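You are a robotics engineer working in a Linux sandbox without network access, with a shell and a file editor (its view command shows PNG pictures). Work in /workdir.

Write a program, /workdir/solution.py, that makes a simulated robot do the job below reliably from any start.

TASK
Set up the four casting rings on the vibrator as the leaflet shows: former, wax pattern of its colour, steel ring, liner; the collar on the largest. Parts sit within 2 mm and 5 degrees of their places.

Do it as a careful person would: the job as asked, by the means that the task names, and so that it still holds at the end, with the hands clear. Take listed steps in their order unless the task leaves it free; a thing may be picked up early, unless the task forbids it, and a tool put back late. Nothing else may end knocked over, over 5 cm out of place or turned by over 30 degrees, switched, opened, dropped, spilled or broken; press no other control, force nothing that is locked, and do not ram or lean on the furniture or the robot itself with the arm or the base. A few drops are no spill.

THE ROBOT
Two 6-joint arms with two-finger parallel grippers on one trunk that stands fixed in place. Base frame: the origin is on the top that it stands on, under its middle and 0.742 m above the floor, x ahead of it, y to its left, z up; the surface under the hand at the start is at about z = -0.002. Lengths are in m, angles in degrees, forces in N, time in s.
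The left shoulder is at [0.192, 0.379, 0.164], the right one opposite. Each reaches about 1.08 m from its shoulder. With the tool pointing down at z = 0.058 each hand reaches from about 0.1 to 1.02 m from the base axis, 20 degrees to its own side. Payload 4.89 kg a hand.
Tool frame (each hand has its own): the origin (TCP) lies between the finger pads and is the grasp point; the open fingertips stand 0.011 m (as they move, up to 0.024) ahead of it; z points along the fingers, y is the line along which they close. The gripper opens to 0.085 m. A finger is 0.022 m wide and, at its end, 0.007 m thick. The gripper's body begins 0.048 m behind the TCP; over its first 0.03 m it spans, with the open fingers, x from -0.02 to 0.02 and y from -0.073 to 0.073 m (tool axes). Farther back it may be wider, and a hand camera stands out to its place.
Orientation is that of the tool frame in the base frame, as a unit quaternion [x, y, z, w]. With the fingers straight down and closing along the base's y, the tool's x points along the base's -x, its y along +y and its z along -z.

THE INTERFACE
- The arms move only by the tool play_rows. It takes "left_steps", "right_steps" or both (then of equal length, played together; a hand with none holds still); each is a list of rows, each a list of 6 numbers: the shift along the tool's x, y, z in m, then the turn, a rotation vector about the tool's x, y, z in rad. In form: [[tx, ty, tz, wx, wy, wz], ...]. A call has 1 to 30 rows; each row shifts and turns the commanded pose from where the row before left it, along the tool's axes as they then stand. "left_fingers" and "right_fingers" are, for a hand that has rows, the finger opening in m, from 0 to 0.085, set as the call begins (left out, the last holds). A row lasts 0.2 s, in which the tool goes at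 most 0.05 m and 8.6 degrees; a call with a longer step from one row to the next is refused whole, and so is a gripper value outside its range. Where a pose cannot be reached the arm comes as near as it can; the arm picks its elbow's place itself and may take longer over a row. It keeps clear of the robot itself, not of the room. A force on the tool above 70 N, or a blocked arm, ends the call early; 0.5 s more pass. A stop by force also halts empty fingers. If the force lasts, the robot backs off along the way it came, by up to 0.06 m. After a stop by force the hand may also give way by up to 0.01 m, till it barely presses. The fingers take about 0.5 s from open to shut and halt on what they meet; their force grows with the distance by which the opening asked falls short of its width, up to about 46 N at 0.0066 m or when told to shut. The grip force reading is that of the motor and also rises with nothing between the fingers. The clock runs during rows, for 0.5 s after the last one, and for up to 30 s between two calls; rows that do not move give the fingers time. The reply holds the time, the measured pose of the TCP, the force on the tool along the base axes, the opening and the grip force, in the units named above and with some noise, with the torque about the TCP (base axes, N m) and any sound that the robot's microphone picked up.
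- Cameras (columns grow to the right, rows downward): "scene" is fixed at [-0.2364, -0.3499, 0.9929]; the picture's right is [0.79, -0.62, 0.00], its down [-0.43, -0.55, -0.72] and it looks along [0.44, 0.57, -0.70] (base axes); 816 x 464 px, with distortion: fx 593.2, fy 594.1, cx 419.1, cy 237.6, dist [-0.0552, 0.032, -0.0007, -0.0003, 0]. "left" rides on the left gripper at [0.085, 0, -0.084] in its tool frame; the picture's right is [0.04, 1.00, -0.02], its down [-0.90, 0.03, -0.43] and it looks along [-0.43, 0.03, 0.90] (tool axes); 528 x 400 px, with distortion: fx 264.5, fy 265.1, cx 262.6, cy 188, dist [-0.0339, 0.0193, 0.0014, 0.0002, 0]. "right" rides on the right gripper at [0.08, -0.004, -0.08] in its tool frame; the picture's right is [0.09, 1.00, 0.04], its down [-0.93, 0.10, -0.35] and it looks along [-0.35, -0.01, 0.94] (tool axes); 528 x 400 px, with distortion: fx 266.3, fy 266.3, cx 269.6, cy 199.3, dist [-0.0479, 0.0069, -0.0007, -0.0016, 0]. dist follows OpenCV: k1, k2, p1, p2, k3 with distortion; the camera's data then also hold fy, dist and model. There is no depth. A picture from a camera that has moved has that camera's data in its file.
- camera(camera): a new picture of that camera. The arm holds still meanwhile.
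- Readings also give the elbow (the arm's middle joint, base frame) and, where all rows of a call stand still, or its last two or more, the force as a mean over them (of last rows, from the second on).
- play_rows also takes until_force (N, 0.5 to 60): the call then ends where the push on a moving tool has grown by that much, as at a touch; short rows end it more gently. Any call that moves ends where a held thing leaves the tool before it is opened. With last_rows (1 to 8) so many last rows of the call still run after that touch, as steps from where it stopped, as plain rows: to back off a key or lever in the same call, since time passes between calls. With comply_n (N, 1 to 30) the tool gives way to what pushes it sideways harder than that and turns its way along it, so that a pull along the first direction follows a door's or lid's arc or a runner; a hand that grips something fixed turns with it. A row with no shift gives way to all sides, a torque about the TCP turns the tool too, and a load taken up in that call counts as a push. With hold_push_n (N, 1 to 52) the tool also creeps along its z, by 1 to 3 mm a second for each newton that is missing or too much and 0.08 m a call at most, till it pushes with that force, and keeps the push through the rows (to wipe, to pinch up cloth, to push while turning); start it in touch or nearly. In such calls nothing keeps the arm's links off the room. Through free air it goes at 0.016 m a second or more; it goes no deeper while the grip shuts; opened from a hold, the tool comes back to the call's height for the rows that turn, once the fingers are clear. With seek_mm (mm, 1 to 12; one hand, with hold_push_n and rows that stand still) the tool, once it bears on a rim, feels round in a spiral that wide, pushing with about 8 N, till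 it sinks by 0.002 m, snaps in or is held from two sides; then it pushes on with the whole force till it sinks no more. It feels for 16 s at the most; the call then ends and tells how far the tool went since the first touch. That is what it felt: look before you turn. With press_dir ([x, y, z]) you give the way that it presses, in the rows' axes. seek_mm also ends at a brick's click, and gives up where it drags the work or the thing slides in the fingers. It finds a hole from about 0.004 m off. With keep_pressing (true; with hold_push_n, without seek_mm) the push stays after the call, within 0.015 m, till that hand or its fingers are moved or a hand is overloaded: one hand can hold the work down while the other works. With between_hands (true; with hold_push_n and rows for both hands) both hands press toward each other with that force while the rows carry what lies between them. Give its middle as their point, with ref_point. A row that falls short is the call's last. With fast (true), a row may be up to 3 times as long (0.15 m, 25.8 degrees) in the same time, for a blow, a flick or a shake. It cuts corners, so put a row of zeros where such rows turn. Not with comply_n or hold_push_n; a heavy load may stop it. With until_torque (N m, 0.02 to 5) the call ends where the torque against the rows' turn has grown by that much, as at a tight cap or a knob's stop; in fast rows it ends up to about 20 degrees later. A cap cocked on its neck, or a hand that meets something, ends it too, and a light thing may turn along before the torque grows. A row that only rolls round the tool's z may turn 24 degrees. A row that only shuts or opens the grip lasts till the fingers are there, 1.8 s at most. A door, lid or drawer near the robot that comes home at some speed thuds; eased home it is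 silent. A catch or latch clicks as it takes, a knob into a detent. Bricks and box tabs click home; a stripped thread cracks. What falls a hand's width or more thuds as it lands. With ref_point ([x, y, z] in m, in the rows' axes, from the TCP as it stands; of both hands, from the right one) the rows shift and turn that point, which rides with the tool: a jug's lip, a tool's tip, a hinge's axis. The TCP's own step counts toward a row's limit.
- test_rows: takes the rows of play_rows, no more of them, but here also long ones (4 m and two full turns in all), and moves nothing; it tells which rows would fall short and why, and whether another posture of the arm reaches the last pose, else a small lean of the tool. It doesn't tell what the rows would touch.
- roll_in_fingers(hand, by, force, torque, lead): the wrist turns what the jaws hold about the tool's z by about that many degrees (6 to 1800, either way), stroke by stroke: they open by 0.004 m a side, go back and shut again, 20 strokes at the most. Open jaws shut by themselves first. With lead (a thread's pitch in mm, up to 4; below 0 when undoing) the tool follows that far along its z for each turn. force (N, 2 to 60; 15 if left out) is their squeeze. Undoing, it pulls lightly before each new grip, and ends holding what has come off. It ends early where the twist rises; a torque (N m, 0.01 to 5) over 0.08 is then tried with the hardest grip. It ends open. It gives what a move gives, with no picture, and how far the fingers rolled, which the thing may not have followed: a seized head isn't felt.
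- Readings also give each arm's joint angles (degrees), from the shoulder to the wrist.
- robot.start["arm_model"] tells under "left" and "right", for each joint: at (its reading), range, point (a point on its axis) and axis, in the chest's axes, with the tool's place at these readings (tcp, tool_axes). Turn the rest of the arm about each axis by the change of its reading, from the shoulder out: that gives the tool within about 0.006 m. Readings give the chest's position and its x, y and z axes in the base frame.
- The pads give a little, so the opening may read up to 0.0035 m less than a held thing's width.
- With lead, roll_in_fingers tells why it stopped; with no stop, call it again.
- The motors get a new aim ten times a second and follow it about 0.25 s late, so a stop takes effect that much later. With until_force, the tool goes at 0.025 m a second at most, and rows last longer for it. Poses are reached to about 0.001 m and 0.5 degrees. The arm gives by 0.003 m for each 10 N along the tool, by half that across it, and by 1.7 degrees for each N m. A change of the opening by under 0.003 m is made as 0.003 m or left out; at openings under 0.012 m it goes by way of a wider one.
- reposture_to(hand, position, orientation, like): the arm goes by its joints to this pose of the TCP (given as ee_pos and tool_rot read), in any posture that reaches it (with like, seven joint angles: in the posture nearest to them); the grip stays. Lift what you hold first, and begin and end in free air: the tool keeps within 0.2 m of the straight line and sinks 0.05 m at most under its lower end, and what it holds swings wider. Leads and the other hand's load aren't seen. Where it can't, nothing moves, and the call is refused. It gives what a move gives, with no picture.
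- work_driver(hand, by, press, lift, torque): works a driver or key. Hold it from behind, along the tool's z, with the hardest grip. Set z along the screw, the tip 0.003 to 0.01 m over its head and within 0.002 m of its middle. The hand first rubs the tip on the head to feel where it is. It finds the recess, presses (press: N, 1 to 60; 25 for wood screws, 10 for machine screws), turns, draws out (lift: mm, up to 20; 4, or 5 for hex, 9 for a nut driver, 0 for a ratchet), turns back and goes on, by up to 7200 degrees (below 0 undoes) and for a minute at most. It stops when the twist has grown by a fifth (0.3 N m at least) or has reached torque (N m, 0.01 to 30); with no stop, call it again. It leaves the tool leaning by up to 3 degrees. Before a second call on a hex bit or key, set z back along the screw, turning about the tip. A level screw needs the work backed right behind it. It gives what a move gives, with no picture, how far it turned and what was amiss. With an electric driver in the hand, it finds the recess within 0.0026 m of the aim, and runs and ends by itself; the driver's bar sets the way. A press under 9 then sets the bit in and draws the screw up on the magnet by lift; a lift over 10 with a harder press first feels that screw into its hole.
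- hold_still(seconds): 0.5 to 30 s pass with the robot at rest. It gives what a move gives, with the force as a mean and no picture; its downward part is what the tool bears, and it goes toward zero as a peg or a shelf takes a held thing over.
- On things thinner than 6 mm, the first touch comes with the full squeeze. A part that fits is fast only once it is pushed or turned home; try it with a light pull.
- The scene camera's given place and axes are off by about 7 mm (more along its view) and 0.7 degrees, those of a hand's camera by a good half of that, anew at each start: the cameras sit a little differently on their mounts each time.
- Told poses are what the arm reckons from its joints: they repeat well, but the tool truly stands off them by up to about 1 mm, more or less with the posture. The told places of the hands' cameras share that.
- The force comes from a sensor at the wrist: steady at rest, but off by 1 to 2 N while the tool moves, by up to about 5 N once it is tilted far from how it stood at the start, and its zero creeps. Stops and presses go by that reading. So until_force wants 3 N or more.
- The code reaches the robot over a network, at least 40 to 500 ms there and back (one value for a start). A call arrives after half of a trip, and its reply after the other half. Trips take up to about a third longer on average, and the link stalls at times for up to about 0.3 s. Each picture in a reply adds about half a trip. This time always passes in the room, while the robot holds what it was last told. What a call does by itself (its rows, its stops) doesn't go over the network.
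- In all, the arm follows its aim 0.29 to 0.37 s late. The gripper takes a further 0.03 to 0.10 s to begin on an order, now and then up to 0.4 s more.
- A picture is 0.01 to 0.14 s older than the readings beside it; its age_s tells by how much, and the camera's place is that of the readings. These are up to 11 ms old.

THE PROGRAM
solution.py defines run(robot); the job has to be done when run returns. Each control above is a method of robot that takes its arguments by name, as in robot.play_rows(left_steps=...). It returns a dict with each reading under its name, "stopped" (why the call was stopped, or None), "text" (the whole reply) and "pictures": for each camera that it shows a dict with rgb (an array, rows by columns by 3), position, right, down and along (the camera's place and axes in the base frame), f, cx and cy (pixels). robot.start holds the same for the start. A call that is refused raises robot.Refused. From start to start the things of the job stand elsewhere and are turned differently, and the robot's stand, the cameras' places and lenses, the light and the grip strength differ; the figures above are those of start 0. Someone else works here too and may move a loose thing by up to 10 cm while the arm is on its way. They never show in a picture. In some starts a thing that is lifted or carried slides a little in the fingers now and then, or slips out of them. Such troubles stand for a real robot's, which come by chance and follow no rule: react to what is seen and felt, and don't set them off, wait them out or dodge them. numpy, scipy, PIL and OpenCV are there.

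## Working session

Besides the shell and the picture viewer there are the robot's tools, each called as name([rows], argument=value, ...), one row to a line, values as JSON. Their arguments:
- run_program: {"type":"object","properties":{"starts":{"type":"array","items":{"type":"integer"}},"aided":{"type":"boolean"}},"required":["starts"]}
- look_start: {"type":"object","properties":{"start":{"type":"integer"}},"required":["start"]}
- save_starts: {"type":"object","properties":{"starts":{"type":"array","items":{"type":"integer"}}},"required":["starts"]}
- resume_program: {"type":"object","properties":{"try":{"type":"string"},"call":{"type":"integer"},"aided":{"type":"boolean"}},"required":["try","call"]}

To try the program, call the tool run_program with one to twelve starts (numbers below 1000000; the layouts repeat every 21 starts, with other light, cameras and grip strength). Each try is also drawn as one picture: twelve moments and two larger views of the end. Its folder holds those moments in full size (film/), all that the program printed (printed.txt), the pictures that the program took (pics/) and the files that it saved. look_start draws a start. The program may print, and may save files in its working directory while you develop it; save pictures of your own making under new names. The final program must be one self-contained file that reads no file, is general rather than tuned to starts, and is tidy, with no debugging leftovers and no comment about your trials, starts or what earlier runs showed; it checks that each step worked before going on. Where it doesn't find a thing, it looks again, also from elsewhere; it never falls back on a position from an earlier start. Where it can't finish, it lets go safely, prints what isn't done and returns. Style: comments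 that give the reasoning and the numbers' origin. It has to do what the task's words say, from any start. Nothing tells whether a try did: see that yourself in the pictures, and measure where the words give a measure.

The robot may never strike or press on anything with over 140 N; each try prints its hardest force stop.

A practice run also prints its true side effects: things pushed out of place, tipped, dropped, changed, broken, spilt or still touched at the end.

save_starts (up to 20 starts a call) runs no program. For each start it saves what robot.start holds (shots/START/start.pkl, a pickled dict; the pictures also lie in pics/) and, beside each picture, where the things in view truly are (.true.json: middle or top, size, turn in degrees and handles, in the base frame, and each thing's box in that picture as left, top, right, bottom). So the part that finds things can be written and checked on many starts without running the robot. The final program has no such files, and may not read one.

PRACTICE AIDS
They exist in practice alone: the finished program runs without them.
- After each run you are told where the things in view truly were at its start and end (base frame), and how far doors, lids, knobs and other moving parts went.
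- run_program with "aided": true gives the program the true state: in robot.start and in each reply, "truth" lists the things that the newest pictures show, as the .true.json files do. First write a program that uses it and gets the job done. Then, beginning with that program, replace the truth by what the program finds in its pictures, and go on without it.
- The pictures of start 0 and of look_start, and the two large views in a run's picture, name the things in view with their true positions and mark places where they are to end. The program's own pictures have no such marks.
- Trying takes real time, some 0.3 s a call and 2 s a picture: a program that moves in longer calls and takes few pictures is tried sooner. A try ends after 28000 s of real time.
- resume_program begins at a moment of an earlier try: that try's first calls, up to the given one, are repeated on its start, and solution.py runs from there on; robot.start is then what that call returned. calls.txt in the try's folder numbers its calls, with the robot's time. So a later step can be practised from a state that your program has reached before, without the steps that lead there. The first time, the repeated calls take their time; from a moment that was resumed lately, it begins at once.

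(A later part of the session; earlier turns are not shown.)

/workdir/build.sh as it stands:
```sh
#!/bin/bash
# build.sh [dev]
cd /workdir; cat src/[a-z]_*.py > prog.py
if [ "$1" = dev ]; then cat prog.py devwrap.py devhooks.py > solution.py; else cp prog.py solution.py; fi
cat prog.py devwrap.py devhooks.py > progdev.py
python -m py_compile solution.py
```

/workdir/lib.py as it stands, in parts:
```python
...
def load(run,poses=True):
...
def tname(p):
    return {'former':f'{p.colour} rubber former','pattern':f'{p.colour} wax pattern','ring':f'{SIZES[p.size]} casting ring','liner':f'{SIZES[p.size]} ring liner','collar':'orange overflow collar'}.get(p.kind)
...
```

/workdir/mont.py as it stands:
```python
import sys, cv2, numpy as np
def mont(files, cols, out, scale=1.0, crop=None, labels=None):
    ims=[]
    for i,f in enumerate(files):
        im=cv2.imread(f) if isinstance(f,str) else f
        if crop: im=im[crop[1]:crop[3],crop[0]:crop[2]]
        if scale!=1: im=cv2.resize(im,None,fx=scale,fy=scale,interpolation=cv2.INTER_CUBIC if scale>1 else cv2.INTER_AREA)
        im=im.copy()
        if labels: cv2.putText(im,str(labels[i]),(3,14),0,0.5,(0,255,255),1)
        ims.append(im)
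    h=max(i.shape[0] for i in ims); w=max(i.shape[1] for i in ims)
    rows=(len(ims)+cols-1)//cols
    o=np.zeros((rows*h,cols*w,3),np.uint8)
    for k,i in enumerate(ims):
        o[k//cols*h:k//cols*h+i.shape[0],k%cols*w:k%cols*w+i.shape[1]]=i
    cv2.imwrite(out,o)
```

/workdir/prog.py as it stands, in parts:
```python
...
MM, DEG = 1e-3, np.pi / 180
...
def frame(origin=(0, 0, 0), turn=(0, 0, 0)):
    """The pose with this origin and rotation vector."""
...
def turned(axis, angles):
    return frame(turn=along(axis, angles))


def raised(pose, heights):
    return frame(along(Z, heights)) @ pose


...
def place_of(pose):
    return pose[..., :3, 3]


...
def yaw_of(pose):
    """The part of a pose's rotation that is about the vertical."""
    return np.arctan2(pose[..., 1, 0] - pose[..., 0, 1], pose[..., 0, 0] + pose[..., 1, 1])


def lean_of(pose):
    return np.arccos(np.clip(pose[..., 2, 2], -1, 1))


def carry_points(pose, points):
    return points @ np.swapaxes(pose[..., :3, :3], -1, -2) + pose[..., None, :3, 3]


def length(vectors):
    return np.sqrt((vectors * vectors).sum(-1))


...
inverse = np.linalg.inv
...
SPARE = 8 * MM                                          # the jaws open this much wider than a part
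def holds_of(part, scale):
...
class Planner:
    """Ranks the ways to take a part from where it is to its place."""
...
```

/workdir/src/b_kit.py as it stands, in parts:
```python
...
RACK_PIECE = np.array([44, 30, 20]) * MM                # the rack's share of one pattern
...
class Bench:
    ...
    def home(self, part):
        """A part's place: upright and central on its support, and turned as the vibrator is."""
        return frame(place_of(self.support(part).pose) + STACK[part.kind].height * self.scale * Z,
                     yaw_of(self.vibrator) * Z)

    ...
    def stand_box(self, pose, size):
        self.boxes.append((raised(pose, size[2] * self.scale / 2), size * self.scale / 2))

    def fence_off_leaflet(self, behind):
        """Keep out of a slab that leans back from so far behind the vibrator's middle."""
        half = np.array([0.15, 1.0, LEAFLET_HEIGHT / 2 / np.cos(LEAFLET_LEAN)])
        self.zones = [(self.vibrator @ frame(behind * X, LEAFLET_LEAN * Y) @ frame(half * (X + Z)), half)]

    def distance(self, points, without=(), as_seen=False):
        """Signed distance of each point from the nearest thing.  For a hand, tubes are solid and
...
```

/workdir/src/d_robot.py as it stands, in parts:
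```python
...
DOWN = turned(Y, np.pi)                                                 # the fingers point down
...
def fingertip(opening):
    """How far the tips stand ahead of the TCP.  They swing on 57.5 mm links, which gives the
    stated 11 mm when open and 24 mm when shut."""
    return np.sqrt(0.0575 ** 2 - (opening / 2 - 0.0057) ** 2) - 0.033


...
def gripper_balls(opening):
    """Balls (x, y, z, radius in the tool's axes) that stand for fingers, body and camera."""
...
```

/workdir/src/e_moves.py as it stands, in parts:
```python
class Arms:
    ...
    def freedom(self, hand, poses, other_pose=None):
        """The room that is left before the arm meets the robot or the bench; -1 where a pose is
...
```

```bash
cd /workdir && cat src/f_survey.py src/g_plan.py
```

```text
# ---------------------------------------------------------------------------------- the survey

def seen_home(bench, part, views):
    """Look whether a part sits in its place, and note the answer."""
    home = bench.home(part)
    sighting = Finder(bench, part, views).near(home, play_of(1, 1.5, 2, part.twist(4 * DEG) / DEG))
    part.placed = sighting.match > 0.55 and bench.is_home(part, sighting.pose)
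    if part.placed:
        part.pose = frame((bench.middle(part, sighting.pose) - place_of(home)) * (X + Y)) @ home
    return part.placed


class Surveyor:
    """Calibrates the cameras and finds the things on the bench."""

    def __init__(self, arms):
        self.arms, self.bench = arms, arms.bench

    def find_vibrator(self):
        """Look down on the table before each arm in turn.  Returns the hand that saw the seats."""
        for ahead, inward in ((0.3, 0.1), (0.3, 0.3), (0.3, -0.1), (0.5, 0.2), (0.5, 0.0)):
            for hand in self.arms.hands:
                point = hand.shoulder * (X + Y) + [ahead, hand.side * inward, 0]
                view = self.arms.look_at(hand, point, 0.45, 10 * DEG)
                if view and self._find_seats(view, point):
                    return hand
        raise Setback("the vibrator was not found")

    def _find_seats(self, view, point):
        bench, best = self.bench, (0.0,)
        for bench.scale in np.arange(0.86, 1.15, 0.07):
            poses = frame(grid(point + VIBRATOR[2] * bench.scale * Z, 0.26, 4 * MM))
            found = [Finder(bench, seat, [view]).among(poses, play_of(2, 8), 2)[0] for seat in bench.seats]
            best = max(best, (sum(s.match for s in found), bench.scale, found), key=lambda entry: entry[0])
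        if best[0] < 4 * 0.5:
            return False
        _, bench.scale, found = best
        for seat, sighting in zip(bench.seats, found):
            seat.pose = sighting.pose
        if self._fit_vibrator() < 8 * MM:
            bench.fence_off_leaflet(0.12)
            return True
        for seat in bench.seats:
            seat.pose = None
        return False

    def _fit_vibrator(self):
        """Set the vibrator's pose from its seats.  Returns the worst seat's distance from its place."""
        bench = self.bench
        places = np.array([place_of(seat.pose) for seat in bench.seats]) * (X + Y)
        offsets = places - places.mean(0)
        yaw = np.arctan2(np.cross(SEAT_PLACES, offsets)[:, 2].sum(), (SEAT_PLACES * offsets).sum())
        bench.vibrator = frame(places.mean(0) + bench.table * Z, yaw * Z)
        return length((carry_points(bench.sized(bench.vibrator), SEAT_PLACES) - places)[:, :2]).max()

    def calibrate(self, hand):
        """Look at the seats from all round.  Different yaws show how the camera sits across the
        tool, different slants how it sits along it, and looking past them how it is turned."""
        middle = place_of(self.bench.vibrator) + VIBRATOR[2] * Z
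        out = middle - hand.shoulder
        bearing, views = np.arctan2(out[1], out[0]), []
        for farther in (0.0, 0.05):
            for yaw, slant, distance, aside in ((-120, 20, 0.16, 0), (-80, -15, 0.23, 0.07),
                                                (-60, 40, 0.2, 0), (0, 5, 0.22, -0.08), (60, 35, 0.23, 0.06),
                                                (100, -10, 0.18, 0), (140, 20, 0.16, 0)):
                yaw = bearing + yaw * DEG
                point = middle + aside * radial(yaw + np.pi / 2)
                views.append(self.arms.look_at(hand, point, distance + farther, slant * DEG, yaw))
            if self._adjust(hand, [view for view in views if view]):
                hand.calibrated = True
                return

    def _adjust(self, hand, views):
        """Bundle adjustment.  The first hand also fixes the kit's scale, the table's height and
        the seats; the second one only how far its own reckoning is off from that."""
        bench, first = self.bench, not self.arms.other(hand).calibrated
        scale, places = bench.scale, np.array([place_of(seat.pose)[:2] for seat in bench.seats])

        def misses(unknowns):                           # all in mm, mrad or thousandths
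            hand.mount = frame(unknowns[:3] * MM, unknowns[3:6] * MM)
            if first:
                bench.scale, bench.table = scale + unknowns[6] * MM, unknowns[7] * MM
                for seat, place in zip(bench.seats, places + unknowns[8:].reshape(4, 2) * MM):
                    seat.pose = frame([*place, bench.table + VIBRATOR[2] * bench.scale])
            else:
                hand.offset = frame(unknowns[6:] * MM)
            return np.concatenate([unknowns / 20] + [
                ((view.project(bench.sized(seat.pose), e.points) - e.pixels) * e.normals).sum(1) / e.doubt
                for view, seat, e in found])

        unknowns = np.zeros(16 if first else 9)
        for play, trials in ((play_of(7, 9), 2000), (play_of(1, 1), 100), (play_of(0.3, 0.3), 20)):
            found = []
            for view, seat in itertools.product(views, bench.seats):
                finder = Finder(bench, seat, [view])
                sighting = finder.near(seat.pose, play, trials=trials)
                if sighting.match > 0.5:
                    found.append((view, seat, finder.edges(view, sighting.pose)))
            if len(found) < 12:
                return False
            unknowns = least_squares(misses, unknowns, loss="soft_l1").x
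            misses(unknowns)
        self._fit_vibrator()
        return True

    def find_parts(self):
        """Look round the vibrator, then farther out and with the other hand, till all are found."""
        bench = self.bench
        for (reach, count), hand in itertools.product(((0.16, 7), (0.27, 9)), self.arms.hands):
            missing = [part for part in bench.parts if part.pose is None]
            if missing and hand.calibrated:
                points = carry_points(bench.vibrator, reach * radial(np.arange(count) * 2 * np.pi / count))
                views = [self.arms.look_at(hand, point, 0.29) for point in points]
                self.find_standing(missing, [view for view in views if view], place_of(bench.vibrator),
                                   reach + 0.18)

    def find_standing(self, parts, views, middle, reach):
        """Find parts that stand upright on the table or in the rack.  Tubes of neighbouring sizes
        look much alike, so the best matches choose first and no two share a place."""
        bench = self.bench
        for racked in (False, True):
            spots = grid(middle, reach, 3 * MM) + racked * RACK_FOOT * bench.scale * Z
            spots = spots[bench.distance(spots + 12 * MM * Z, as_seen=True) > 0]
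            poses = frame(spots, yaw_of(bench.vibrator) * Z)
            play = play_of(1.5, 0, 0, 20 * racked)
            offers = [(sighting, part) for part in parts if (part.kind == "pattern") == racked
                      for sighting in Finder(bench, part, views).among(poses, play, 3)]
            for sighting, part in sorted(offers, key=lambda offer: -offer[0].match):
                if part.pose is None and sighting.match > 0.52 and bench.has_room(part, sighting.pose):
                    twist = part.twist(yaw_of(sighting.pose) - yaw_of(bench.vibrator))
                    part.pose = frame(place_of(sighting.pose), (yaw_of(bench.vibrator) + twist) * Z)


# ---------------------------------------------------------------------------- choosing a grip

# A hold: the yaws of the tool round the part that it allows, the point between the pads at each
# (in axes turned by that yaw), the width between the pads, how far the fingertips reach past
# that point, and a cost that ranks it.
Hold = namedtuple("Hold", "spins points width past cost")
Plan = namedtuple("Plan", "hand width pinch grip yaw")  # pinch: that point in the tool's axes;
                                                        # yaw: of the part, once it is in its place
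SPARE = 8 * MM                                          # the jaws open this much wider than a part


def holds_of(part, scale):
    spins = np.arange(24) * 15 * DEG
    if part.kind == "collar":
        # Too limp to be squeezed across, so it is taken by its wall; with the wall's curve over
        # a 22 mm pad, that is 7 mm thick.
        return [Hold(spins, np.array([0, side * 25.8, 16]) * MM * scale, 7 * MM, 6 * MM * scale, 0)
                for side in (-1, 1)]
    if part.kind != "pattern":
        # Only the top 10 mm of a former stand out of its seat, and a liner has to be let go as
        # high over its place as it is gripped deep; so these two are gripped short.
        depth = {"former": 4.4 * scale, "liner": 5, "ring": 9}[part.kind] * MM
        return [Hold(spins, (part.height * scale - depth) * Z, 2 * part.radius * scale, depth, 0)]
    # A pattern is steadiest where a pad lies along the hub or on two heads at once.
    by_heads = {0: [(spins[3::6], 0), (spins[::6], 2)], 1: [(spins[::4], 0), (spins[2::4], 4)],
                2: [(spins[::12], 2)], 3: []}
    by_hub = {0: [], 1: [], 2: [spins[6::12]], 3: [spins]}
    holds = [Hold(some, 14 * MM * scale * Z, 2 * HUB[0, 0] * scale, 3.3 * MM, 0) for some in by_hub[part.size]]
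    for some, cost in by_heads[part.size]:
        heads = carry_points(turned(Z, -some), part.heads() + 28 * MM * Z) * scale
        across = heads[..., 1:2]
        sides = [np.abs(across - end) < 0.1 * MM for end in (across.min(1)[:, None], across.max(1)[:, None])]
        points = np.mean([(heads * side).sum(1) / side.sum(1) for side in sides], 0)
        # The jaws first feel a head when they are 8.5 mm apart over it.
        holds.append(Hold(some, points, np.ptp(across[0]) + 8.5 * MM * scale, 11 * MM, cost))
    return holds


class Planner:
    """Ranks the ways to take a part from where it is to its place."""

    # Leaning about the closing line keeps the pads flat on the part, and moves the wrist by up to
    # 0.15 m: out to the far side of the bench, or away from an arm's foot.  A part that lies on
    # its side needs a far greater lean to its axis, to be stood up.
    TILTS = np.array([0, -8, 8, -16, 16, -24, 24, -34, 34]) * DEG
    LYING_TILTS = np.array([sign * tilt for tilt in range(15, 90, 10) for sign in (-1, 1)]) * DEG

    def __init__(self, arms):
        self.arms, self.bench = arms, arms.bench

    def _cost(self, hand, poses, balls, without):
        """How cramped it is to come straight down to each pose; infinite where that cannot be."""
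        column = raised(poses, np.array([0, 0.012, 0.025, 0.045])[:, None, None])
        gaps = (self.bench.distance(carry_points(column, balls[:, :3]), without) - balls[:, 3]).min(0)
        room = self.arms.freedom(hand, raised(poses, np.array([0, 0.05, 0.1])[:, None, None])).min(0)
        cost = np.exp(-np.maximum(gaps, 0) / (3 * MM)).sum(-1) + 5 * np.exp(-np.maximum(room, -0.01) / 0.018)
        return np.where((gaps.min(-1) > 0.8 * MM) & (room > -8 * MM), cost, np.inf)

    def _offers(self, part, home, hand, hold, pinch, tilts):
        """The cheapest plans with one hand and hold, each with its cost."""
        tools = turned(Z, hold.spins) @ frame(hold.points) @ DOWN @ turned(Y, tilts[:, None]) @ frame(-pinch)
        balls = gripper_balls(hold.width + SPARE)
        picking = self._cost(hand, part.pose @ tools, balls, [part])
        # A liner is let go with the fingers over its ring, and the collar's finger is over the bore.
        passed = [part, self.bench.support(part)] if part.kind in ("liner", "collar") else [part]
        placing = self._cost(hand, home @ tools, balls, passed)
        turns = wrapped(hold.spins - hold.spins[:, None])
        turning = 0.4 * np.abs(wrapped(turns + yaw_of(home) - yaw_of(part.pose)))
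        if part.kind == "pattern":
            # The pads must leave the peg free.  The heads are to stand as in the leaflet; where
            # that is out of reach, the pattern is stood in its former anyhow and turned afterwards.
            placing[carry_points(tools, balls[:, :3])[..., 2].min(-1) < HUB[0, 1] * self.bench.scale + MM] = np.inf
            turning = 6.0 * (np.abs(turns) > DEG) + 20 * (np.abs(part.twist(turns)) > DEG)
            points = np.broadcast_to(hold.points, (len(turns), 3))
            turning[length(points - points[:, None]) > 0.1 * MM] = np.inf
        costs = picking[:, :, None] + placing[:, None] + turning + np.abs(tilts)[:, None, None] / (8 * DEG)
        for tilt, pick, place in zip(*np.unravel_index(np.argsort(costs, None)[:60], costs.shape)):
            yield costs[tilt, pick, place], Plan(hand, hold.width, pinch, inverse(tools[tilt, pick]),
                                                 yaw_of(home) + turns[pick, place])

    def plans(self, part, home):
        lying, offers = lean_of(part.pose) > 25 * DEG, []
        for hand, hold in itertools.product(self.arms.hands, holds_of(part, self.bench.scale)):
            # Where on the pad the part is pinched: aside of its middle, behind its tip, and a cost.
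            pinches = [(0, hold.past, 0)]
            if lying:
                pinches += [(aside * MM, past * MM, 8 - past + abs(aside) / 3)
                            for aside in (-7.5, -4, 4, 7.5) for past in (2.2, 3, 5)]
            for aside, past, extra in pinches if hand.calibrated else ():
                pinch = np.array([aside, 0, fingertip(hold.width) - past])
                offers += [(cost + extra + hold.cost + 0.7 * self.arms.resting(hand), plan) for cost, plan in
                           self._offers(part, home, hand, hold, pinch, self.LYING_TILTS if lying else self.TILTS)]
        return [plan for cost, plan in sorted(offers, key=lambda offer: offer[0]) if np.isfinite(cost)]

    def choose(self, part, home):
        """The best plan that has a free way which the robot's own check passes as well."""
        for plan in self.plans(part, home)[:80]:
            hand, pick = plan.hand, part.pose @ inverse(plan.grip)
            place = frame(place_of(home), plan.yaw * Z) @ inverse(plan.grip)
            carry = next(self.arms.ways(hand, raised(pick, 0.015), raised(place, self.bench.overhead(part)),
                                        self.arms.balls(plan.width, part, plan.grip), [part]), None)
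            if carry is None:
                continue
            self.arms.rest(self.arms.other(hand))
            if abs(hand.asked - plan.width - SPARE) > MM:               # the check goes by the opening
                hand.fingers(plan.width + SPARE)
            reach = next(self.arms.ways_from_here(hand, raised(pick, 0.03), 0), None)
            if reach is None:
                continue
            # The check overlooks misses under 3 mm, so it also gets poses that far to each side.
            reach = np.concatenate([reach, frame(3.5 * MM * radial(np.arange(5) * 0.4 * np.pi)) @ pick])
            if hand.allows(reach, 6) and hand.allows(np.concatenate([reach, carry, place[None]])):
                return plan
        raise Setback("neither hand can get at it")
```

```bash
cd /workdir && cat src/h_transfer.py src/i_job.py src/z_run.py; cat devwrap.py devhooks.py lib.py t6.py ed.py
```

```text
# ------------------------------------------------------------------------------- the assembly

# How far under a part's width the jaws are asked at first, with each further try and at the
# most, in mm, and the grip force in N that is enough.  Rubber gives about 1 N a millimetre.
# Wax would be crushed by the 20 N that the jaws give from 1 mm under, so they creep up on it.
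SQUEEZE = {"former": (6, 3, 9, 2.5), "pattern": (0.2, 0.13, 0.86, 1.8), "ring": (2.5, 1, 3.5, 10),
           "liner": (2, 1, 3, 8), "collar": (1.2, 0.3, 2.7, 5)}
TOUCH = 4                                               # N; the force reading errs by up to 2


class Transfer:
    """One attempt to take one part to its place."""

    def __init__(self, arms, part, plan):
        self.arms, self.bench, self.part = arms, arms.bench, part
        self.plan, self.hand = plan, plan.hand
        self.origin = part.pose

    def go(self, goal):
        if not self.arms.travel(self.hand, goal):
            raise Setback("there is no free way")

    def ease(self, goal, step=0.005):
        """A move on which nothing should be met."""
        stopped = self.hand.slide(goal, step, until_force=2 * TOUCH)
        if stopped:
            raise Stopped(stopped)

    def settle(self, goal):
        """Go to a pose and correct a miss, down to the 0.6 mm by which the joints stick."""
        self.ease(goal)
        for _ in range(3):
            miss = place_of(self.hand.pose) - place_of(goal)
            if length(miss[:2]) > 0.6 * MM:
                self.ease(frame(-0.5 * miss) @ self.hand.aim)

    def peek(self, above, point):
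        """Look at a point under a pose.  If there is room, the hand stands back for it, so that
        it shows clear of the fingers and of whatever is held."""
        hand, camera = self.hand, above @ self.hand.camera
        sight, offset = camera[:3, :3] @ (Z - 0.22 * Y), point - place_of(camera)
        back = (offset - sight * offset[2] / min(sight[2], -0.2)) * (X + Y)
        back *= min(1, 0.06 / length(back))
        balls = self.arms.balls(hand.opening, hand.held, hand.grip)
        for share, higher in ((1, 0), (1, 0.03), (0.5, 0.03), (0, 0.06), (0, 0.03), (0, 0)):
            goal = frame(share * back + higher * Z) @ above
            if share and (self.arms.gap(goal, balls, [hand.held]) < 10 * MM or self.arms.freedom(hand, goal) < 0):
                continue
            if self.arms.travel(hand, goal):
                return hand.look()
        raise Setback("there is no free way")

    def confirm(self, views):
        """Measure the part once more where it was seen; someone may have moved it since."""
        part = self.part
        # The height and lean of a part that stands are known better than pictures tell them.
        standing = lean_of(part.pose) < 1e-6
        play = play_of(2, 0, 0, part.twist(3 * DEG) / DEG) if standing else play_of(1.5, 0.5, 1.5, 3)
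        sighting = Finder(self.bench, part, views).near(part.pose, play)
        if sighting.seen > 0.25 and sighting.match < FAIR_MATCH:
            raise Setback("it is not where it was seen")
        return sighting

    def pick(self):
        part, hand, grip = self.part, self.hand, self.plan.grip
        view = self.peek(raised(part.pose @ inverse(grip), 0.05), self.bench.middle(part, part.pose))
        part.pose = self.origin = self.confirm([view]).pose
        goal = part.pose @ inverse(grip)
        # A last look, with the fingertips just over the part.
        top = carry_points(goal, self.arms.balls(0, part, grip)[len(gripper_balls(0)):, :3])[:, 2].max()
        self.go(raised(goal, top + 8 * MM - self.tips(goal)))
        if length(place_of(self.confirm([hand.look()]).pose) - place_of(part.pose)) > 2.5 * MM:
            raise Setback("it has been moved")
        self.settle(goal)
        self.close()
        # The jaws centre the part between them; along the pads it stays where it was.
        hand.held, hand.grip = part, inverse(hand.pose) @ part.pose
        hand.grip[1, 3] = grip[1, 3]

    def tips(self, tool):
        """The height of the lowest corner of the fingers."""
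        return carry_points(tool, gripper_balls(self.hand.opening)[:, :3])[:, 2].min()

    def close(self):
        hand, width = self.hand, self.plan.width
        first, more, most, enough = SQUEEZE[self.part.kind]
        for squeeze in np.arange(first, most + 1e-6, more) * MM:
            # The jaws make no step under 3 mm, and from that near they also arrive gently.
            if squeeze < 3.3 * MM:
                hand.fingers(width - squeeze + 3.3 * MM)
            hand.fingers(width - squeeze)
            if self.part.kind == "former":
                hand.fingers(None)                      # rubber takes a second to come to rest
            if hand.reading("grasp_force") >= enough:
                break
        if hand.reading("grasp_force") < enough / 4 or hand.opening > width + 1.5 * MM:
            raise Setback("the jaws did not close on it")

    def check_grip(self, view):
        """Measure the part in the fingers.  One picture tells distance poorly, so the simplest
        story that fits is believed: it stayed put, it sank and swung, or it slid any way."""
        part, hand = self.part, self.hand
        squash = np.eye(4)
        if part.kind == "former":                       # it grows in height by half its squeeze
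            squeeze = np.clip(1 - hand.opening / self.plan.width, 0, 0.25)
            squash[:3, :3] += squeeze * (np.outer(Z, Z) / 2 - np.outer(hand.grip[1, :3], hand.grip[1, :3]))
        finder = Finder(self.bench, part, [view], squash)
        pivot = hand.pose @ frame(self.plan.pinch, np.arctan2(hand.pose[2, 0], hand.pose[2, 2]) * Y)
        best = None
        for play, trials in (([0.1, 0.4, 0.1, 0.7, 0.3, 0.7], 100), ([0.1, 0.4, 4, 1, 5, 1], 1000),
                             ([4, 0.4, 4, 1.5, 7, 2], 3000)):
            sighting = finder.near(part.pose, np.repeat([MM, DEG], 3) * play, pivot, trials=trials)
            if best is None or sighting.match > best.match + 0.15:
                best = sighting
            if best.match > 0.8:
                break
        if best.match < FAIR_MATCH and hand.reading("grasp_force") < 1:
            hand.held = hand.grip = None
            raise Setback("it slipped out of the fingers")
        if best.match >= FAIR_MATCH:
            part.pose, hand.grip = best.pose, inverse(hand.pose) @ best.pose

    def home(self):
        return frame(place_of(self.bench.home(self.part)), self.plan.yaw * Z)

    def over(self, height):
        """The tool's pose that holds the part so high over its place."""
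        return raised(self.home() @ inverse(self.hand.grip), height)

    def height(self):
        return place_of(self.hand.pose @ self.hand.grip)[2] - place_of(self.home())[2]

    def carry(self):
        """Bring the part near its place, and measure both from there: so close by, the errors of
        the arm and of the camera are the same for the two."""
        support, overhead = self.bench.support(self.part), self.bench.overhead(self.part)
        self.ease(raised(self.hand.aim, 0.015), 0.003)
        view = self.peek(self.over(overhead), self.bench.middle(support, support.pose))
        self.check_grip(view)
        sighting = Finder(self.bench, support, [view]).near(support.pose, play_of(1.5, 0))
        if sighting.match >= FAIR_MATCH:
            support.pose = sighting.pose
        elif sighting.seen > 0.25:
            raise Setback(f"the {support.name} is not where it was seen")
        self.go(self.over(overhead))

    def lower(self, end):
        """Go straight down till the part is that high over its place, or rests on something."""
        # A brush with the wall on the way in stops the arm too, so go on while it still sinks.
        for _ in range(5):
            before = self.height()
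            stopped = self.hand.slide(raised(self.hand.aim, end - 0.7 * MM - before), 0.002, until_force=TOUCH)
            if stopped and "force" not in stopped:
                raise Stopped(stopped)
            if not stopped or not end + 0.5 * MM < self.height() < min(before, self.bench.mouth(self.part)) - MM:
                break

    def insert(self, attempt):
        """Returns whether the part went in.  Later attempts are made a little to each side."""
        mouth = self.bench.mouth(self.part)
        aside = 0.6 * MM * np.sqrt(max(attempt - 1, 0)) * radial(np.array(attempt * 2.4))
        self.settle(frame(aside) @ self.over(mouth + 2.5 * MM))
        self.lower(0)
        if self.height() < mouth / 2:
            # A lightly held part that met the rim may have given way in the fingers instead.
            self.check_grip(self.hand.look())
        return self.height() < mouth / 2

    def insert_liner(self, attempt):
        """A liner has 0.3 mm of play, less than the arm can aim.  So it is dipped in aslant, its
        low edge is leant against the ring's far wall, which lines the two up, and it is righted."""
        hand, mouth, radius = self.hand, self.bench.mouth(self.part), self.part.radius * self.bench.scale
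        ahead = radial(np.arange(8) * np.pi / 4 + attempt)
        slant = np.arcsin(3.8 * MM / radius)            # the low edge is 3.8 mm under the middle

        def dipped(share, push, depth):
            edge = place_of(self.home()) + radius * ahead + mouth * Z
            return (frame(edge + (push * ahead - depth * Z) * MM, share * slant * np.cross(Z, ahead))
                    @ frame(-edge) @ self.over(mouth))

        stages = np.array([dipped(*stage) for stage in (
            (1, -2.5, -6), (1, -2.5, 2.3), (1, 0.5, 2.3), (0.5, 1, 2.3), (0, 1.4, 2.6), (0, 1, 5), (0, 0, 9))])
        balls = self.arms.balls(hand.opening)
        room = np.minimum(self.arms.freedom(hand, stages[2]), self.arms.gap(stages[2], balls, [self.part]))
        stages = stages[:, np.argmax(np.minimum(room, 0.02))]
        self.settle(stages[0])
        way = np.concatenate([np.concatenate([straight(start, goal, 1.2 * MM), [goal] * 2])
                              for start, goal in zip(stages, stages[1:])])
        hand.play(way, until_force=2 * TOUCH)
        if self.height() > mouth - 3 * MM:
            return False
        # It is let go once the fingertips are just over the ring, and slides down the rest.
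        end = place_of(self.home())[2] + mouth + 2 * MM - self.tips(self.over(0))
        self.settle(self.over(mouth - 10 * MM))
        self.lower(end)
        return self.height() < end + 6 * MM

    def release(self):
        hand = self.hand
        if hand.held:
            self.part.pose = hand.pose @ hand.grip
        hand.held = hand.grip = None
        # A finger inside the collar needs more room, since the wall curves round it.
        hand.fingers(self.plan.width + SPARE + 6 * MM * (self.part.kind == "collar"))
        hand.slide(raised(hand.aim, 0.035), 0.005)

    def inspect(self):
        """Two views give the part's height and lean as well as its place."""
        views = [self.hand.look(), self.peek(raised(self.hand.aim, 0.005), place_of(self.home()))]
        if not seen_home(self.bench, self.part, views):
            raise Setback("it does not sit right")

    def run(self):
        self.pick()
        for attempt in range(10):
            try:
                self.carry()
                if (self.insert_liner if self.part.kind == "liner" else self.insert)(attempt):
                    break
            except Stopped:
                self.check_grip(self.hand.look())
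        else:
            raise Setback("it does not go in")
        self.release()
        self.inspect()

    def back_out(self):
        """After a setback: put down what is held where it came from, and get clear."""
        hand = self.hand
        if hand.held:
            goal = self.origin @ inverse(hand.grip)
            hand.slide(raised(hand.aim, 0.015), 0.003)
            self.arms.travel(hand, raised(goal, 0.02))
            hand.slide(raised(hand.aim, place_of(goal)[2] - place_of(hand.aim)[2]), 0.003, until_force=TOUCH)
        self.release()


class Job:
    def __init__(self, robot):
        self.bench = Bench()
        self.arms = Arms(robot, self.bench)
        self.surveyor, self.planner = Surveyor(self.arms), Planner(self.arms)

    def survey(self):
        bench = self.bench
        hand = self.surveyor.find_vibrator()
        self.surveyor.calibrate(hand)
        bench.stand_box(bench.vibrator, VIBRATOR)
        self.surveyor.calibrate(self.arms.other(hand))
        self.surveyor.find_parts()
        found = [part for part in bench.parts if part.pose is not None]
        for part in found:
            if part.kind == "pattern":
                bench.stand_box(frame(place_of(part.pose) * (X + Y) + bench.table * Z,
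                                      yaw_of(bench.vibrator) * Z), RACK_PIECE)
        farthest = max(place_of(inverse(bench.vibrator) @ part.pose)[0] + part.radius for part in found)
        bench.fence_off_leaflet(min(farthest + 0.015, 0.21))

    def fit(self, part):
        for _ in range(3):
            transfer = None
            try:
                if part.pose is None:
                    return
                transfer = Transfer(self.arms, part, self.planner.choose(part, self.bench.home(part)))
                transfer.run()
                return
            except Setback as setback:
                print(f"The {part.name}: {setback}.")
                if transfer:
                    hand = transfer.hand
                    transfer.back_out()
                    point, part.pose = place_of(part.pose) * (X + Y) + self.bench.table * Z, None
                    views = [v for v in [self.arms.look_at(hand, point, 0.3, slant * DEG) for slant in (0, 25)] if v]
                    if seen_home(self.bench, part, views):
                        return
                    self.surveyor.find_standing([part], views, point, 0.16)

    def run(self):
        self.survey()
        for part in self.bench.parts:
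            if self.bench.support(part).kind == "seat" or self.bench.support(part).placed:
                self.fit(part)

def run(robot):
    Job(robot).run()


# ======================= development wrapper (not part of the final program) =======================
import pickle as _pk, sys as _sys, time as _time, traceback as _tb
np.set_printoptions(precision=2, suppress=True, linewidth=200)
DEV = {'calls': [], 'truth': {}, 'views': 0}
class _Rec:
    def __init__(s, r): s.r = r; s.start = r.start; s.Refused = r.Refused; s.note(r.start)
    def note(s, o):
        for t in o.get('truth') or []: DEV['truth'][t['name']] = dict(t, call=len(DEV['calls']))
    def __getattr__(s, n):
        def f(**kw):
            try: o = getattr(s.r, n)(**kw)
            except s.Refused as e:
                DEV['calls'].append((n, kw, str(e))); print('REFUSED', n, e); raise
            DEV['calls'].append((n, kw, o)); s.note(o)
            if n == 'camera': DEV['views'] += 1
            if n == 'test_rows' and 'fall short' in o['text']: print('  test_rows:', o['text'][:200].replace('\n', ' '))
            return o
        return f
_run = run
def run(robot):
    live = type(robot).__name__ != 'Replay'
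    out = _sys.stdout
    if live: _sys.stdout = open('out.txt', 'w', buffering=1)
    t0 = _time.time(); c0 = _time.process_time()
    try: _run(_Rec(robot))
    except Exception: _tb.print_exc(file=_sys.stdout); print('CRASH', file=out)
    finally:
        print('real', round(_time.time() - t0), 'cpu', round(_time.process_time() - c0), 'calls', len(DEV['calls']), 'views', DEV['views'])
        if live:
            b = DEV.pop('bench', None)
            if b: DEV['bench'] = dict(scale=b.scale, table=b.table, vibrator=b.vibrator, poses={p.name: p.pose for p in b.parts + b.seats})
            _pk.dump(dict(DEV, start=robot.start), open('log.pkl', 'wb')); _sys.stdout = out
def _tname(p):
    return {'former':f'{p.colour} rubber former','pattern':f'{p.colour} wax pattern','ring':f'{SIZES[p.size]} casting ring','liner':f'{SIZES[p.size]} ring liner','collar':'orange overflow collar'}.get(p.kind)
def _d(a, b):
    m = inverse(a) @ b; return f'{(place_of(m)*1000).round(1)}{(turn_of(m)/DEG).round(1)}'
def _truth(p, pose):
    t = DEV['truth'].get(_tname(p))
    if not t or len(DEV['calls']) - t['call'] > 0: return ''
    c = DEV['bench'].middle(p, pose)
    return f" T{((np.array([*t['centre'][:2], t['foot_top_z'][0]]) - [*c[:2], pose[2,3]])*1000).round(1)} tilt {t['tilt']} yaw {t['yaw']+90}"
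def _hook(cls, name):
    def deco(f):
        old = getattr(cls, name); setattr(cls, name, lambda s, *a, **k: f(old, s, *a, **k))
    return deco
@_hook(Job, 'survey')
def _(old, s):
    DEV['bench'] = s.bench; DEV['quiet'] = True
    try: old(s)
    finally: DEV['hands'] = {h.name: (h.mount, h.offset) for h in s.arms.hands}; DEV['quiet'] = False
    DEV['first'] = {p.name: p.pose for p in s.bench.parts + s.bench.seats}
    print('scale', round(s.bench.scale, 4), 'table', round(s.bench.table, 4), 'yaw', round(yaw_of(s.bench.vibrator)/DEG, 1), 'missing', [p.name for p in s.bench.parts if p.pose is None])
@_hook(Transfer, 'run')
def _(old, s):
    t = s.part.pose @ inverse(s.plan.grip)
    print(f"== {s.part.name} {s.hand.name} w {s.plan.width*1000:.1f} tilt {180-lean_of(s.plan.grip)/DEG:.0f} yaw {yaw_of(t@DOWN)/DEG:.0f}->{yaw_of(s.home()@inverse(s.plan.grip)@DOWN)/DEG:.0f} call {len(DEV['calls'])} t {s.hand.link.readings['time']}")
    return old(s)
@_hook(Transfer, 'close')
def _(old, s):
    try: old(s)
    finally: print(f"  close under {(s.plan.width-s.hand.asked)*1000:.2f} read {(s.hand.opening-s.plan.width)*1000:.1f} F {s.hand.reading('grasp_force')}")
for _n in ('insert', 'insert_liner'):
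  @_hook(Transfer, _n)
  def _(old, s, attempt):
    n = len(DEV['calls']); r = old(s, attempt)
    print(f"  insert {r} #{attempt} height {s.height()*1000:.1f} mouth {s.bench.mouth(s.part)*1000:.1f} stops", [(o['stopped'][11:17], o[s.hand.name+'_ee_pos'][2]) for c, k, o in DEV['calls'][n:] if o.get('stopped')])
    return r
@_hook(Finder, 'near')
def _(old, s, pose, play, pivot=None, **k):
    r = old(s, pose, play, pivot, **k)
    if not DEV.get('quiet', True):
        f = frame(place_of(pose)) if pivot is None else pivot
        print(f"  {'see ' if pivot is None else 'held'} v{DEV['views']-1} {s.part.kind} m {r.match:.2f} {_d(f, r.pose @ inverse(pose) @ f)}{_truth(s.part, r.pose)}")
        DEV.setdefault('fits', []).append(dict(view=DEV['views']-1, n=len(s.views), part=s.part.name, pose=pose, play=play, pivot=pivot, shape=s.shape, got=r.pose, match=r.match, poses={p.name: p.pose for p in s.bench.parts + s.bench.seats}, boxes=list(s.bench.boxes)))
    return r
@_hook(Surveyor, 'find_standing')
def _(old, s, parts, *a):
    q = DEV.get('quiet', True); DEV['quiet'] = True
    try: old(s, parts, *a)
    finally: DEV['quiet'] = q
    if not q: print('  refind', [(p.name, None if p.pose is None else (place_of(p.pose)*1000).round(), DEV['truth'].get(_tname(p))) for p in parts])
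from progdev import *
import pickle,time,sys,glob
from mont import mont
class FakeRobot:
    def __init__(s,start): s.start=start
def load(run,poses=True):
    D=pickle.load(open(f'runs/{run}/log.pkl','rb')); b=Bench(); arms=Arms(FakeRobot(D['start']),b); H={h.name:h for h in arms.hands}
    for n,(m,o) in D['hands'].items(): H[n].mount,H[n].offset,H[n].calibrated=m,o,True
    B=D['bench']; b.scale,b.table,b.vibrator=B['scale'],B['table'],B['vibrator']; b.stand_box(b.vibrator,VIBRATOR); b.fence_off_leaflet(.15)
    for p in b.seats+(b.parts if poses else []): p.pose=B['poses'][p.name]
    shots=[]; last=D['start']
    for i,(n,kw,o) in enumerate(D['calls']):
        if n=='camera': shots.append((i,kw['camera'],o,last))
        elif n!='test_rows' and isinstance(o,dict): last=o
    def view(k):
        i,h,o,last=shots[k]; H[h].link.readings=last; v=View(o['pictures'][h],H[h]); v.tool=H[h].pose; v.truth={t['name']:t for t in o.get('truth',[])}; return v
    D['shots']=shots
    return D,b,arms,view
def tname(p):
    return {'former':f'{p.colour} rubber former','pattern':f'{p.colour} wax pattern','ring':f'{SIZES[p.size]} casting ring','liner':f'{SIZES[p.size]} ring liner','collar':'orange overflow collar'}.get(p.kind)
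def draw(F,v,pose,half=40,size=240,label=''):
    e=F.edges(v,pose); c=v.project(pose@F.shape,F.part.height*.6*Z[None])[0].round(); k=size/(2*half)
    M=np.array([[k,0,size/2-k*c[0]],[0,k,size/2-k*c[1]]])
    im=cv2.warpAffine(v.rgb[...,::-1].copy(),M,(size,size),flags=cv2.INTER_CUBIC).clip(0,255).astype(np.uint8)
    if e:
        m=v.project(pose@F.shape,e.points); r=((m-e.pixels)*e.normals).sum(1)
        for q,d,x in zip(m,e.doubt,r):
            cv2.circle(im,tuple(np.int32(np.round(M@[*q,1]))),1,(0,0,0) if np.isinf(d) else (255,255,255) if abs(x)<.6 else (255,0,255),-1)
    cv2.putText(im,label,(3,14),0,.45,(0,255,255),1)
    return im
def refit(D,b,view,f):
    for p in b.parts+b.seats: p.pose=f['poses'][p.name]
    b.boxes=f['boxes']; part=next(p for p in b.parts+b.seats if p.name==f['part'])
    F=Finder(b,part,[view(k) for k in range(f['view']-f['n']+1,f['view']+1)]); F.shape=f['shape']; return F
from lib import *
for st in sys.argv[1:]:
    D,b,arms,view=load(f'012_start{st}'); t0=time.time()
    for p in b.parts:
        if p.pose is None:
            t=D['truth'][tname(p)]; p.pose=frame([*t['centre'][:2],t['foot_top_z'][0]],yaw_of(b.vibrator)*Z)
        if p.kind=='pattern': b.stand_box(frame(place_of(p.pose)*(X+Y)+b.table*Z,yaw_of(b.vibrator)*Z),RACK_PIECE)
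    b.fence_off_leaflet(max(place_of(inverse(b.vibrator)@p.pose)[0]+p.radius for p in b.parts)+.015)
    P=Planner(arms); out=[]; cur=arms.hands[0]; arms.resting=lambda h:h is not cur
    for p in b.parts:
        pl=next(iter(P.plans(p,b.home(p))),None)
        if pl: cur=pl.hand
        out.append('NONE' if pl is None else f"{pl.hand.name[0]}{180-lean_of(pl.grip)/DEG:.0f}"+(f"w{pl.hold.width*1000:.0f}y{wrapped(pl.yaw-yaw_of(b.vibrator))/DEG:.0f}" if p.kind=='pattern' else ''))
        p.pose=b.home(p); p.placed=True
    print(st,round(time.time()-t0),' '.join(out))
def sub(f,a,b):
    import glob
    f=f if '.' in f else glob.glob(f'/workdir/src/{f}_*.py')[0]
    s=open(f).read(); assert s.count(a)==1,(f,a[:80],s.count(a)); open(f,'w').write(s.replace(a,b))
```

```bash
cd /workdir && export OMP_NUM_THREADS=1 && sed -i 's/pl.hold.width/pl.width/' t6.py && bash build.sh dev && (timeout 500 python t6.py 2 5 & timeout 500 python t6.py 6 11; wait)
```

```text
2 4 l8 l0 NONE l0 l0w11y0 l8w19y0 l0w19y0 l0w21y0 l0 l0 r0 l0 r0 r0 r0 l0 l0
5 4 r0 l0 r8 r0 l0w11y0 l16w19y0 l0w19y0 l8w21y0 l0 r0 r0 r0 r0 r0 r0 r0 l0
6 4 l0 l0 r8 l0 l0w11y0 l8w18y0 l0w18y0 l0w21y0 l0 r16 r0 l0 l0 l0 l0 l0 l0
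11 4 l8 l8 NONE l0 l0w11y0 l8w19y0 l0w19y0 l0w21y0 l0 r16 r0 l0 r0 r8 r0 l0 l0
```

```bash
cd /workdir && export OMP_NUM_THREADS=1 && cat > t16.py <<'E'
from lib import *
for st in sys.argv[1:]:
    D,b,arms,view=load(f'012_start{st}')
    for p in b.parts:
        if p.pose is None:
            t=D['truth'][tname(p)]; p.pose=frame([*t['centre'][:2],t['foot_top_z'][0]],yaw_of(b.vibrator)*Z)
        if p.kind=='pattern': b.stand_box(frame(place_of(p.pose)*(X+Y)+b.table*Z,yaw_of(b.vibrator)*Z),RACK_PIECE)
    b.fence_off_leaflet(max(place_of(inverse(b.vibrator)@p.pose)[0]+p.radius for p in b.parts)+.015)
    P=Planner(arms)
    for p in b.parts[:2]: p.pose=b.home(p); p.placed=True
    p=b.parts[2]; print(p.name,place_of(p.pose),lean_of(p.pose)/DEG,b.table,b.scale, place_of(b.vibrator))
    for q in b.parts: 
        d=length((place_of(q.pose)-place_of(p.pose))[:2])-(p.radius+q.radius)*b.scale
        if d<.04 and q is not p: print(q.name,round(d*1000),(place_of(q.pose)-place_of(p.pose))*1000)
    hold=holds_of(p,b.scale)[0]; pinch=np.array([0,0,fingertip(hold.width)-hold.past])
    tools = turned(Z, hold.spins) @ frame(hold.points) @ DOWN @ turned(Y, P.TILTS[:, None]) @ frame(-pinch)
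    balls=gripper_balls(hold.width+SPARE)
    for name,pose in (('pick',p.pose),('place',b.home(p))):
        poses=pose@tools
        gaps=(b.distance(carry_points(poses,balls[:,:3]),[p])-balls[:,3]).min(-1)
        print(name,'gap',(gaps[:3]*1000).round(1))
        for h in arms.hands: print(h.name,(arms.freedom(h,poses)[:3]*1000).clip(-99).round())
E
python t16.py 2
```

```text
medium blue former [ 0.19  0.44 -0.01] 8.537736462515939e-07 -0.006922791864142305 1.023342166048727 [ 0.34  0.35 -0.01]
pick gap [[7.2 7.2 7.2 7.2 7.2 7.2 7.2 7.2 7.2 7.2 7.2 7.2 7.2 7.2 7.2 7.2 7.2 7.2 7.2 7.2 7.2 7.2 7.2 7.2]
 [5.8 5.8 5.8 5.8 5.8 5.8 5.8 5.8 5.8 5.8 5.8 5.8 5.8 5.8 5.8 5.8 5.8 5.8 5.8 5.8 5.8 5.8 5.8 5.8]
 [5.8 5.8 5.8 5.8 5.8 5.8 5.8 5.8 5.8 5.8 5.8 5.8 5.8 5.8 5.8 5.8 5.8 5.8 5.8 5.8 5.8 5.8 5.8 5.8]]
left [[-99. -99. -99. -99. -99. -99. -99. -99. -99. -99. -99. -99. -99. -99. -99. -99. -99. -99. -99. -99. -99. -99. -99. -99.]
 [-99. -99. -99. -99. -99. -99. -99. -99. -99. -99. -99. -99. -99. -99. -99. -99. -99. -99. -99. -99. -99. -99. -99. -99.]
 [-99. -99. -99. -99. -99. -99. -99. -99. -99. -99. -99. -99. -99. -99. -99. -99. -99. -99. -99. -99. -99. -99. -99. -99.]]
right [[-48. -55. -46. -27. -20. -29. -33. -34. -33. -27. -18. -18. -17. -14. -11.  -9. -20. -99. -33. -34. -34. -36. -41. -43.]
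 [-59. -70. -55. -32. -27. -33. -36. -34. -30. -23. -12.  -3.  -3.  -2.  -1.  -6. -14. -99. -99. -34. -37. -37. -35. -36.]
 [-38. -38. -33. -20. -14. -24. -31. -34. -37. -37. -33. -29. -28. -29. -26. -19. -27. -99. -36. -34. -30. -32. -38. -40.]]
place gap [[2.9 2.9 2.9 2.9 2.9 2.9 2.9 2.9 2.9 2.9 2.9 2.9 2.9 2.9 2.9 2.9 2.9 2.9 2.9 2.9 2.9 2.9 2.9 2.9]
 [1.8 1.8 1.8 1.8 1.8 1.8 1.8 1.8 1.8 1.8 1.8 1.8 1.8 1.8 1.8 1.8 1.8 1.8 1.8 1.8 1.8 1.8 1.8 1.8]
 [1.8 1.8 1.8 1.8 1.8 1.8 1.8 1.8 1.8 1.8 1.8 1.8 1.8 1.8 1.8 1.8 1.8 1.8 1.8 1.8 1.8 1.8 1.8 1.8]]
left [[ 94.  94.  94.  94.  94.  94.  94.  94.  94.  94.  94.  94. -99. -99.  94.  94.  94.  94.  94.  94.  94.  94.  94.  94.]
 [ 61.  64.  69.  75.  83.  92.  97.  97.  97.  97.  97.  97. -99. -99.  97.  97.  97.  97.  90.  81.  74.  67.  63.  60.]
 [ 97.  97.  97.  97.  97.  97.  90.  81.  74.  67.  63.  60. -99. -99.  69.  75.  83.  92.  97.  97.  97.  97.  97.  97.]]
right [[ 99.  99.  99.  99.  99.  99.  99.  99.  99.  99.  99.  99.  99.  99.  99.  99. -99.  99.  99.  99.  99.  99.  99.  99.]
 [ 92.  92.  93.  94.  96.  97.  97.  97.  97.  97.  97.  97.  97.  97.  97.  97. -99.  97.  97.  96.  94.  93.  93.  92.]
 [ 97.  97.  97.  97.  97.  97.  97.  96.  94.  93.  93.  92.  92.  92.  93.  94. -99.  97.  97.  97.  97.  97.  97.  97.]]
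```

```bash
cd /workdir && export OMP_NUM_THREADS=1 && grep -h -A3 "== medium blue former" runs/016_start2/out.txt runs/016_start11/out.txt | cut -c1-160; grep -h "^The" runs/016_start{2,11}/out.txt | head -20; cat >> t16.py <<'E'
    poses=p.pose@tools; h=arms.hands[1]
    for up in (0,.05,.1): print(up,(arms.freedom(h,raised(poses,up)).max(1)*1000).round(), (arms.freedom(arms.hands[0],raised(poses,up)).max(1)*1000).round())
    for name,pose in (('pick',p.pose),('place',b.home(p))):
        print(name,((b.distance(carry_points(pose@tools,balls[:,:3]),[p])-balls[:,3]).min(-1).max(1)*1000).round(1))
E
python t16.py 2 11 | grep -E "^(0|pick \[|place \[|medium)"
```

```text
== medium blue former right w 53.3 tilt 16 yaw 175->175 call 191 t 272.1
  test_rows: right hand would fall short: row 28, 29, 30 (row 28: the arm would meet the other arm; short by 0.018 m and 3.0 degrees; no clear posture reaches t
  test_rows: right hand would fall short: row 28, 29, 30 (row 28: the arm would meet the other arm; short by 0.012 m and 2.0 degrees; no clear posture reaches t
  test_rows: right hand would fall short: row 28, 29, 30 (row 28: the arm would meet the other arm; short by 0.01 m and 1.0 degrees; no clear posture reaches th
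--
== medium blue former left w 53.0 tilt 24 yaw -167->163 call 524 t 542.7
  test_rows: left hand would fall short: row 28, 29, 30 (row 28: the arm would meet the robot's body; short by 0.035 m and 0.0 degrees; no clear posture reaches
  test_rows: left hand would fall short: row 29, 30 (row 29: the arm would meet the robot's body; short by 0.041 m and 0.0 degrees; no clear posture reaches the
  test_rows: left hand would fall short: row 29, 30 (row 29: the arm would meet the robot's body; short by 0.021 m and 0.0 degrees; no clear posture reaches the
The large red former: it does not go in.
The large red former: it is not where it was seen.
The mini yellow former: it does not go in.
The small green former: stopped in row 6 (left hand): the held thing left the tool; the commanded pose is now the measured one.
The small green former: it does not go in.
The medium blue former: it does not go in.
The small steel ring: the jaws did not close on it.
medium blue former [ 0.19  0.44 -0.01] 8.537736462515939e-07 -0.006922791864142305 1.023342166048727 [ 0.34  0.35 -0.01]
0 [ -9.  -1. -14.  13. -22.  22. -12.   3.   3.] [-1000. -1000. -1000. -1000. -1000.    -5.   -11.    20.     9.]
0.05 [-18.  -8. -20.   8. -20.  19.  -7.  21.  13.] [-1000.   -60.   -62.   -27.   -27.    -1.    -2.    23.    19.]
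0.1 [ -8.   2. -20.  15.  -2.  25.   6.  27.  19.] [-1000.   -64.   -64.   -30.   -30.    -6.    -6.    14.    14.]
pick [7.2 5.8 5.8 4.4 4.4 3.1 3.1 1.7 1.7]
place [2.9 1.8 1.8 0.8 0.8 0.4 0.4 0.1 0.1]
medium blue former [ 0.2   0.47 -0.  ] 0.0 -0.001138229780177356 1.0184275639835803 [ 0.33  0.39 -0.  ]
0 [-14.  -2.  -9.  13. -12.  15.  -9.   4.   4.] [-1000. -1000. -1000. -1000. -1000.    15.     7.    30.    18.]
0.05 [-18.  -9. -25.   7. -20.  23.  -9.  26.   8.] [-1000.   -32.   -36.    -2.    -7.    20.    18.    43.    37.]
0.1 [-1000.   -14.   -23.     2.   -20.    19.   -14.    33.     3.] [-1000.   -28.   -28.    -8.    -8.    15.    15.    33.    33.]
pick [7.5 6.  6.  4.7 4.7 3.4 3.4 2.  2. ]
place [2.9 1.8 1.8 0.8 0.8 0.4 0.4 0.1 0.1]
```

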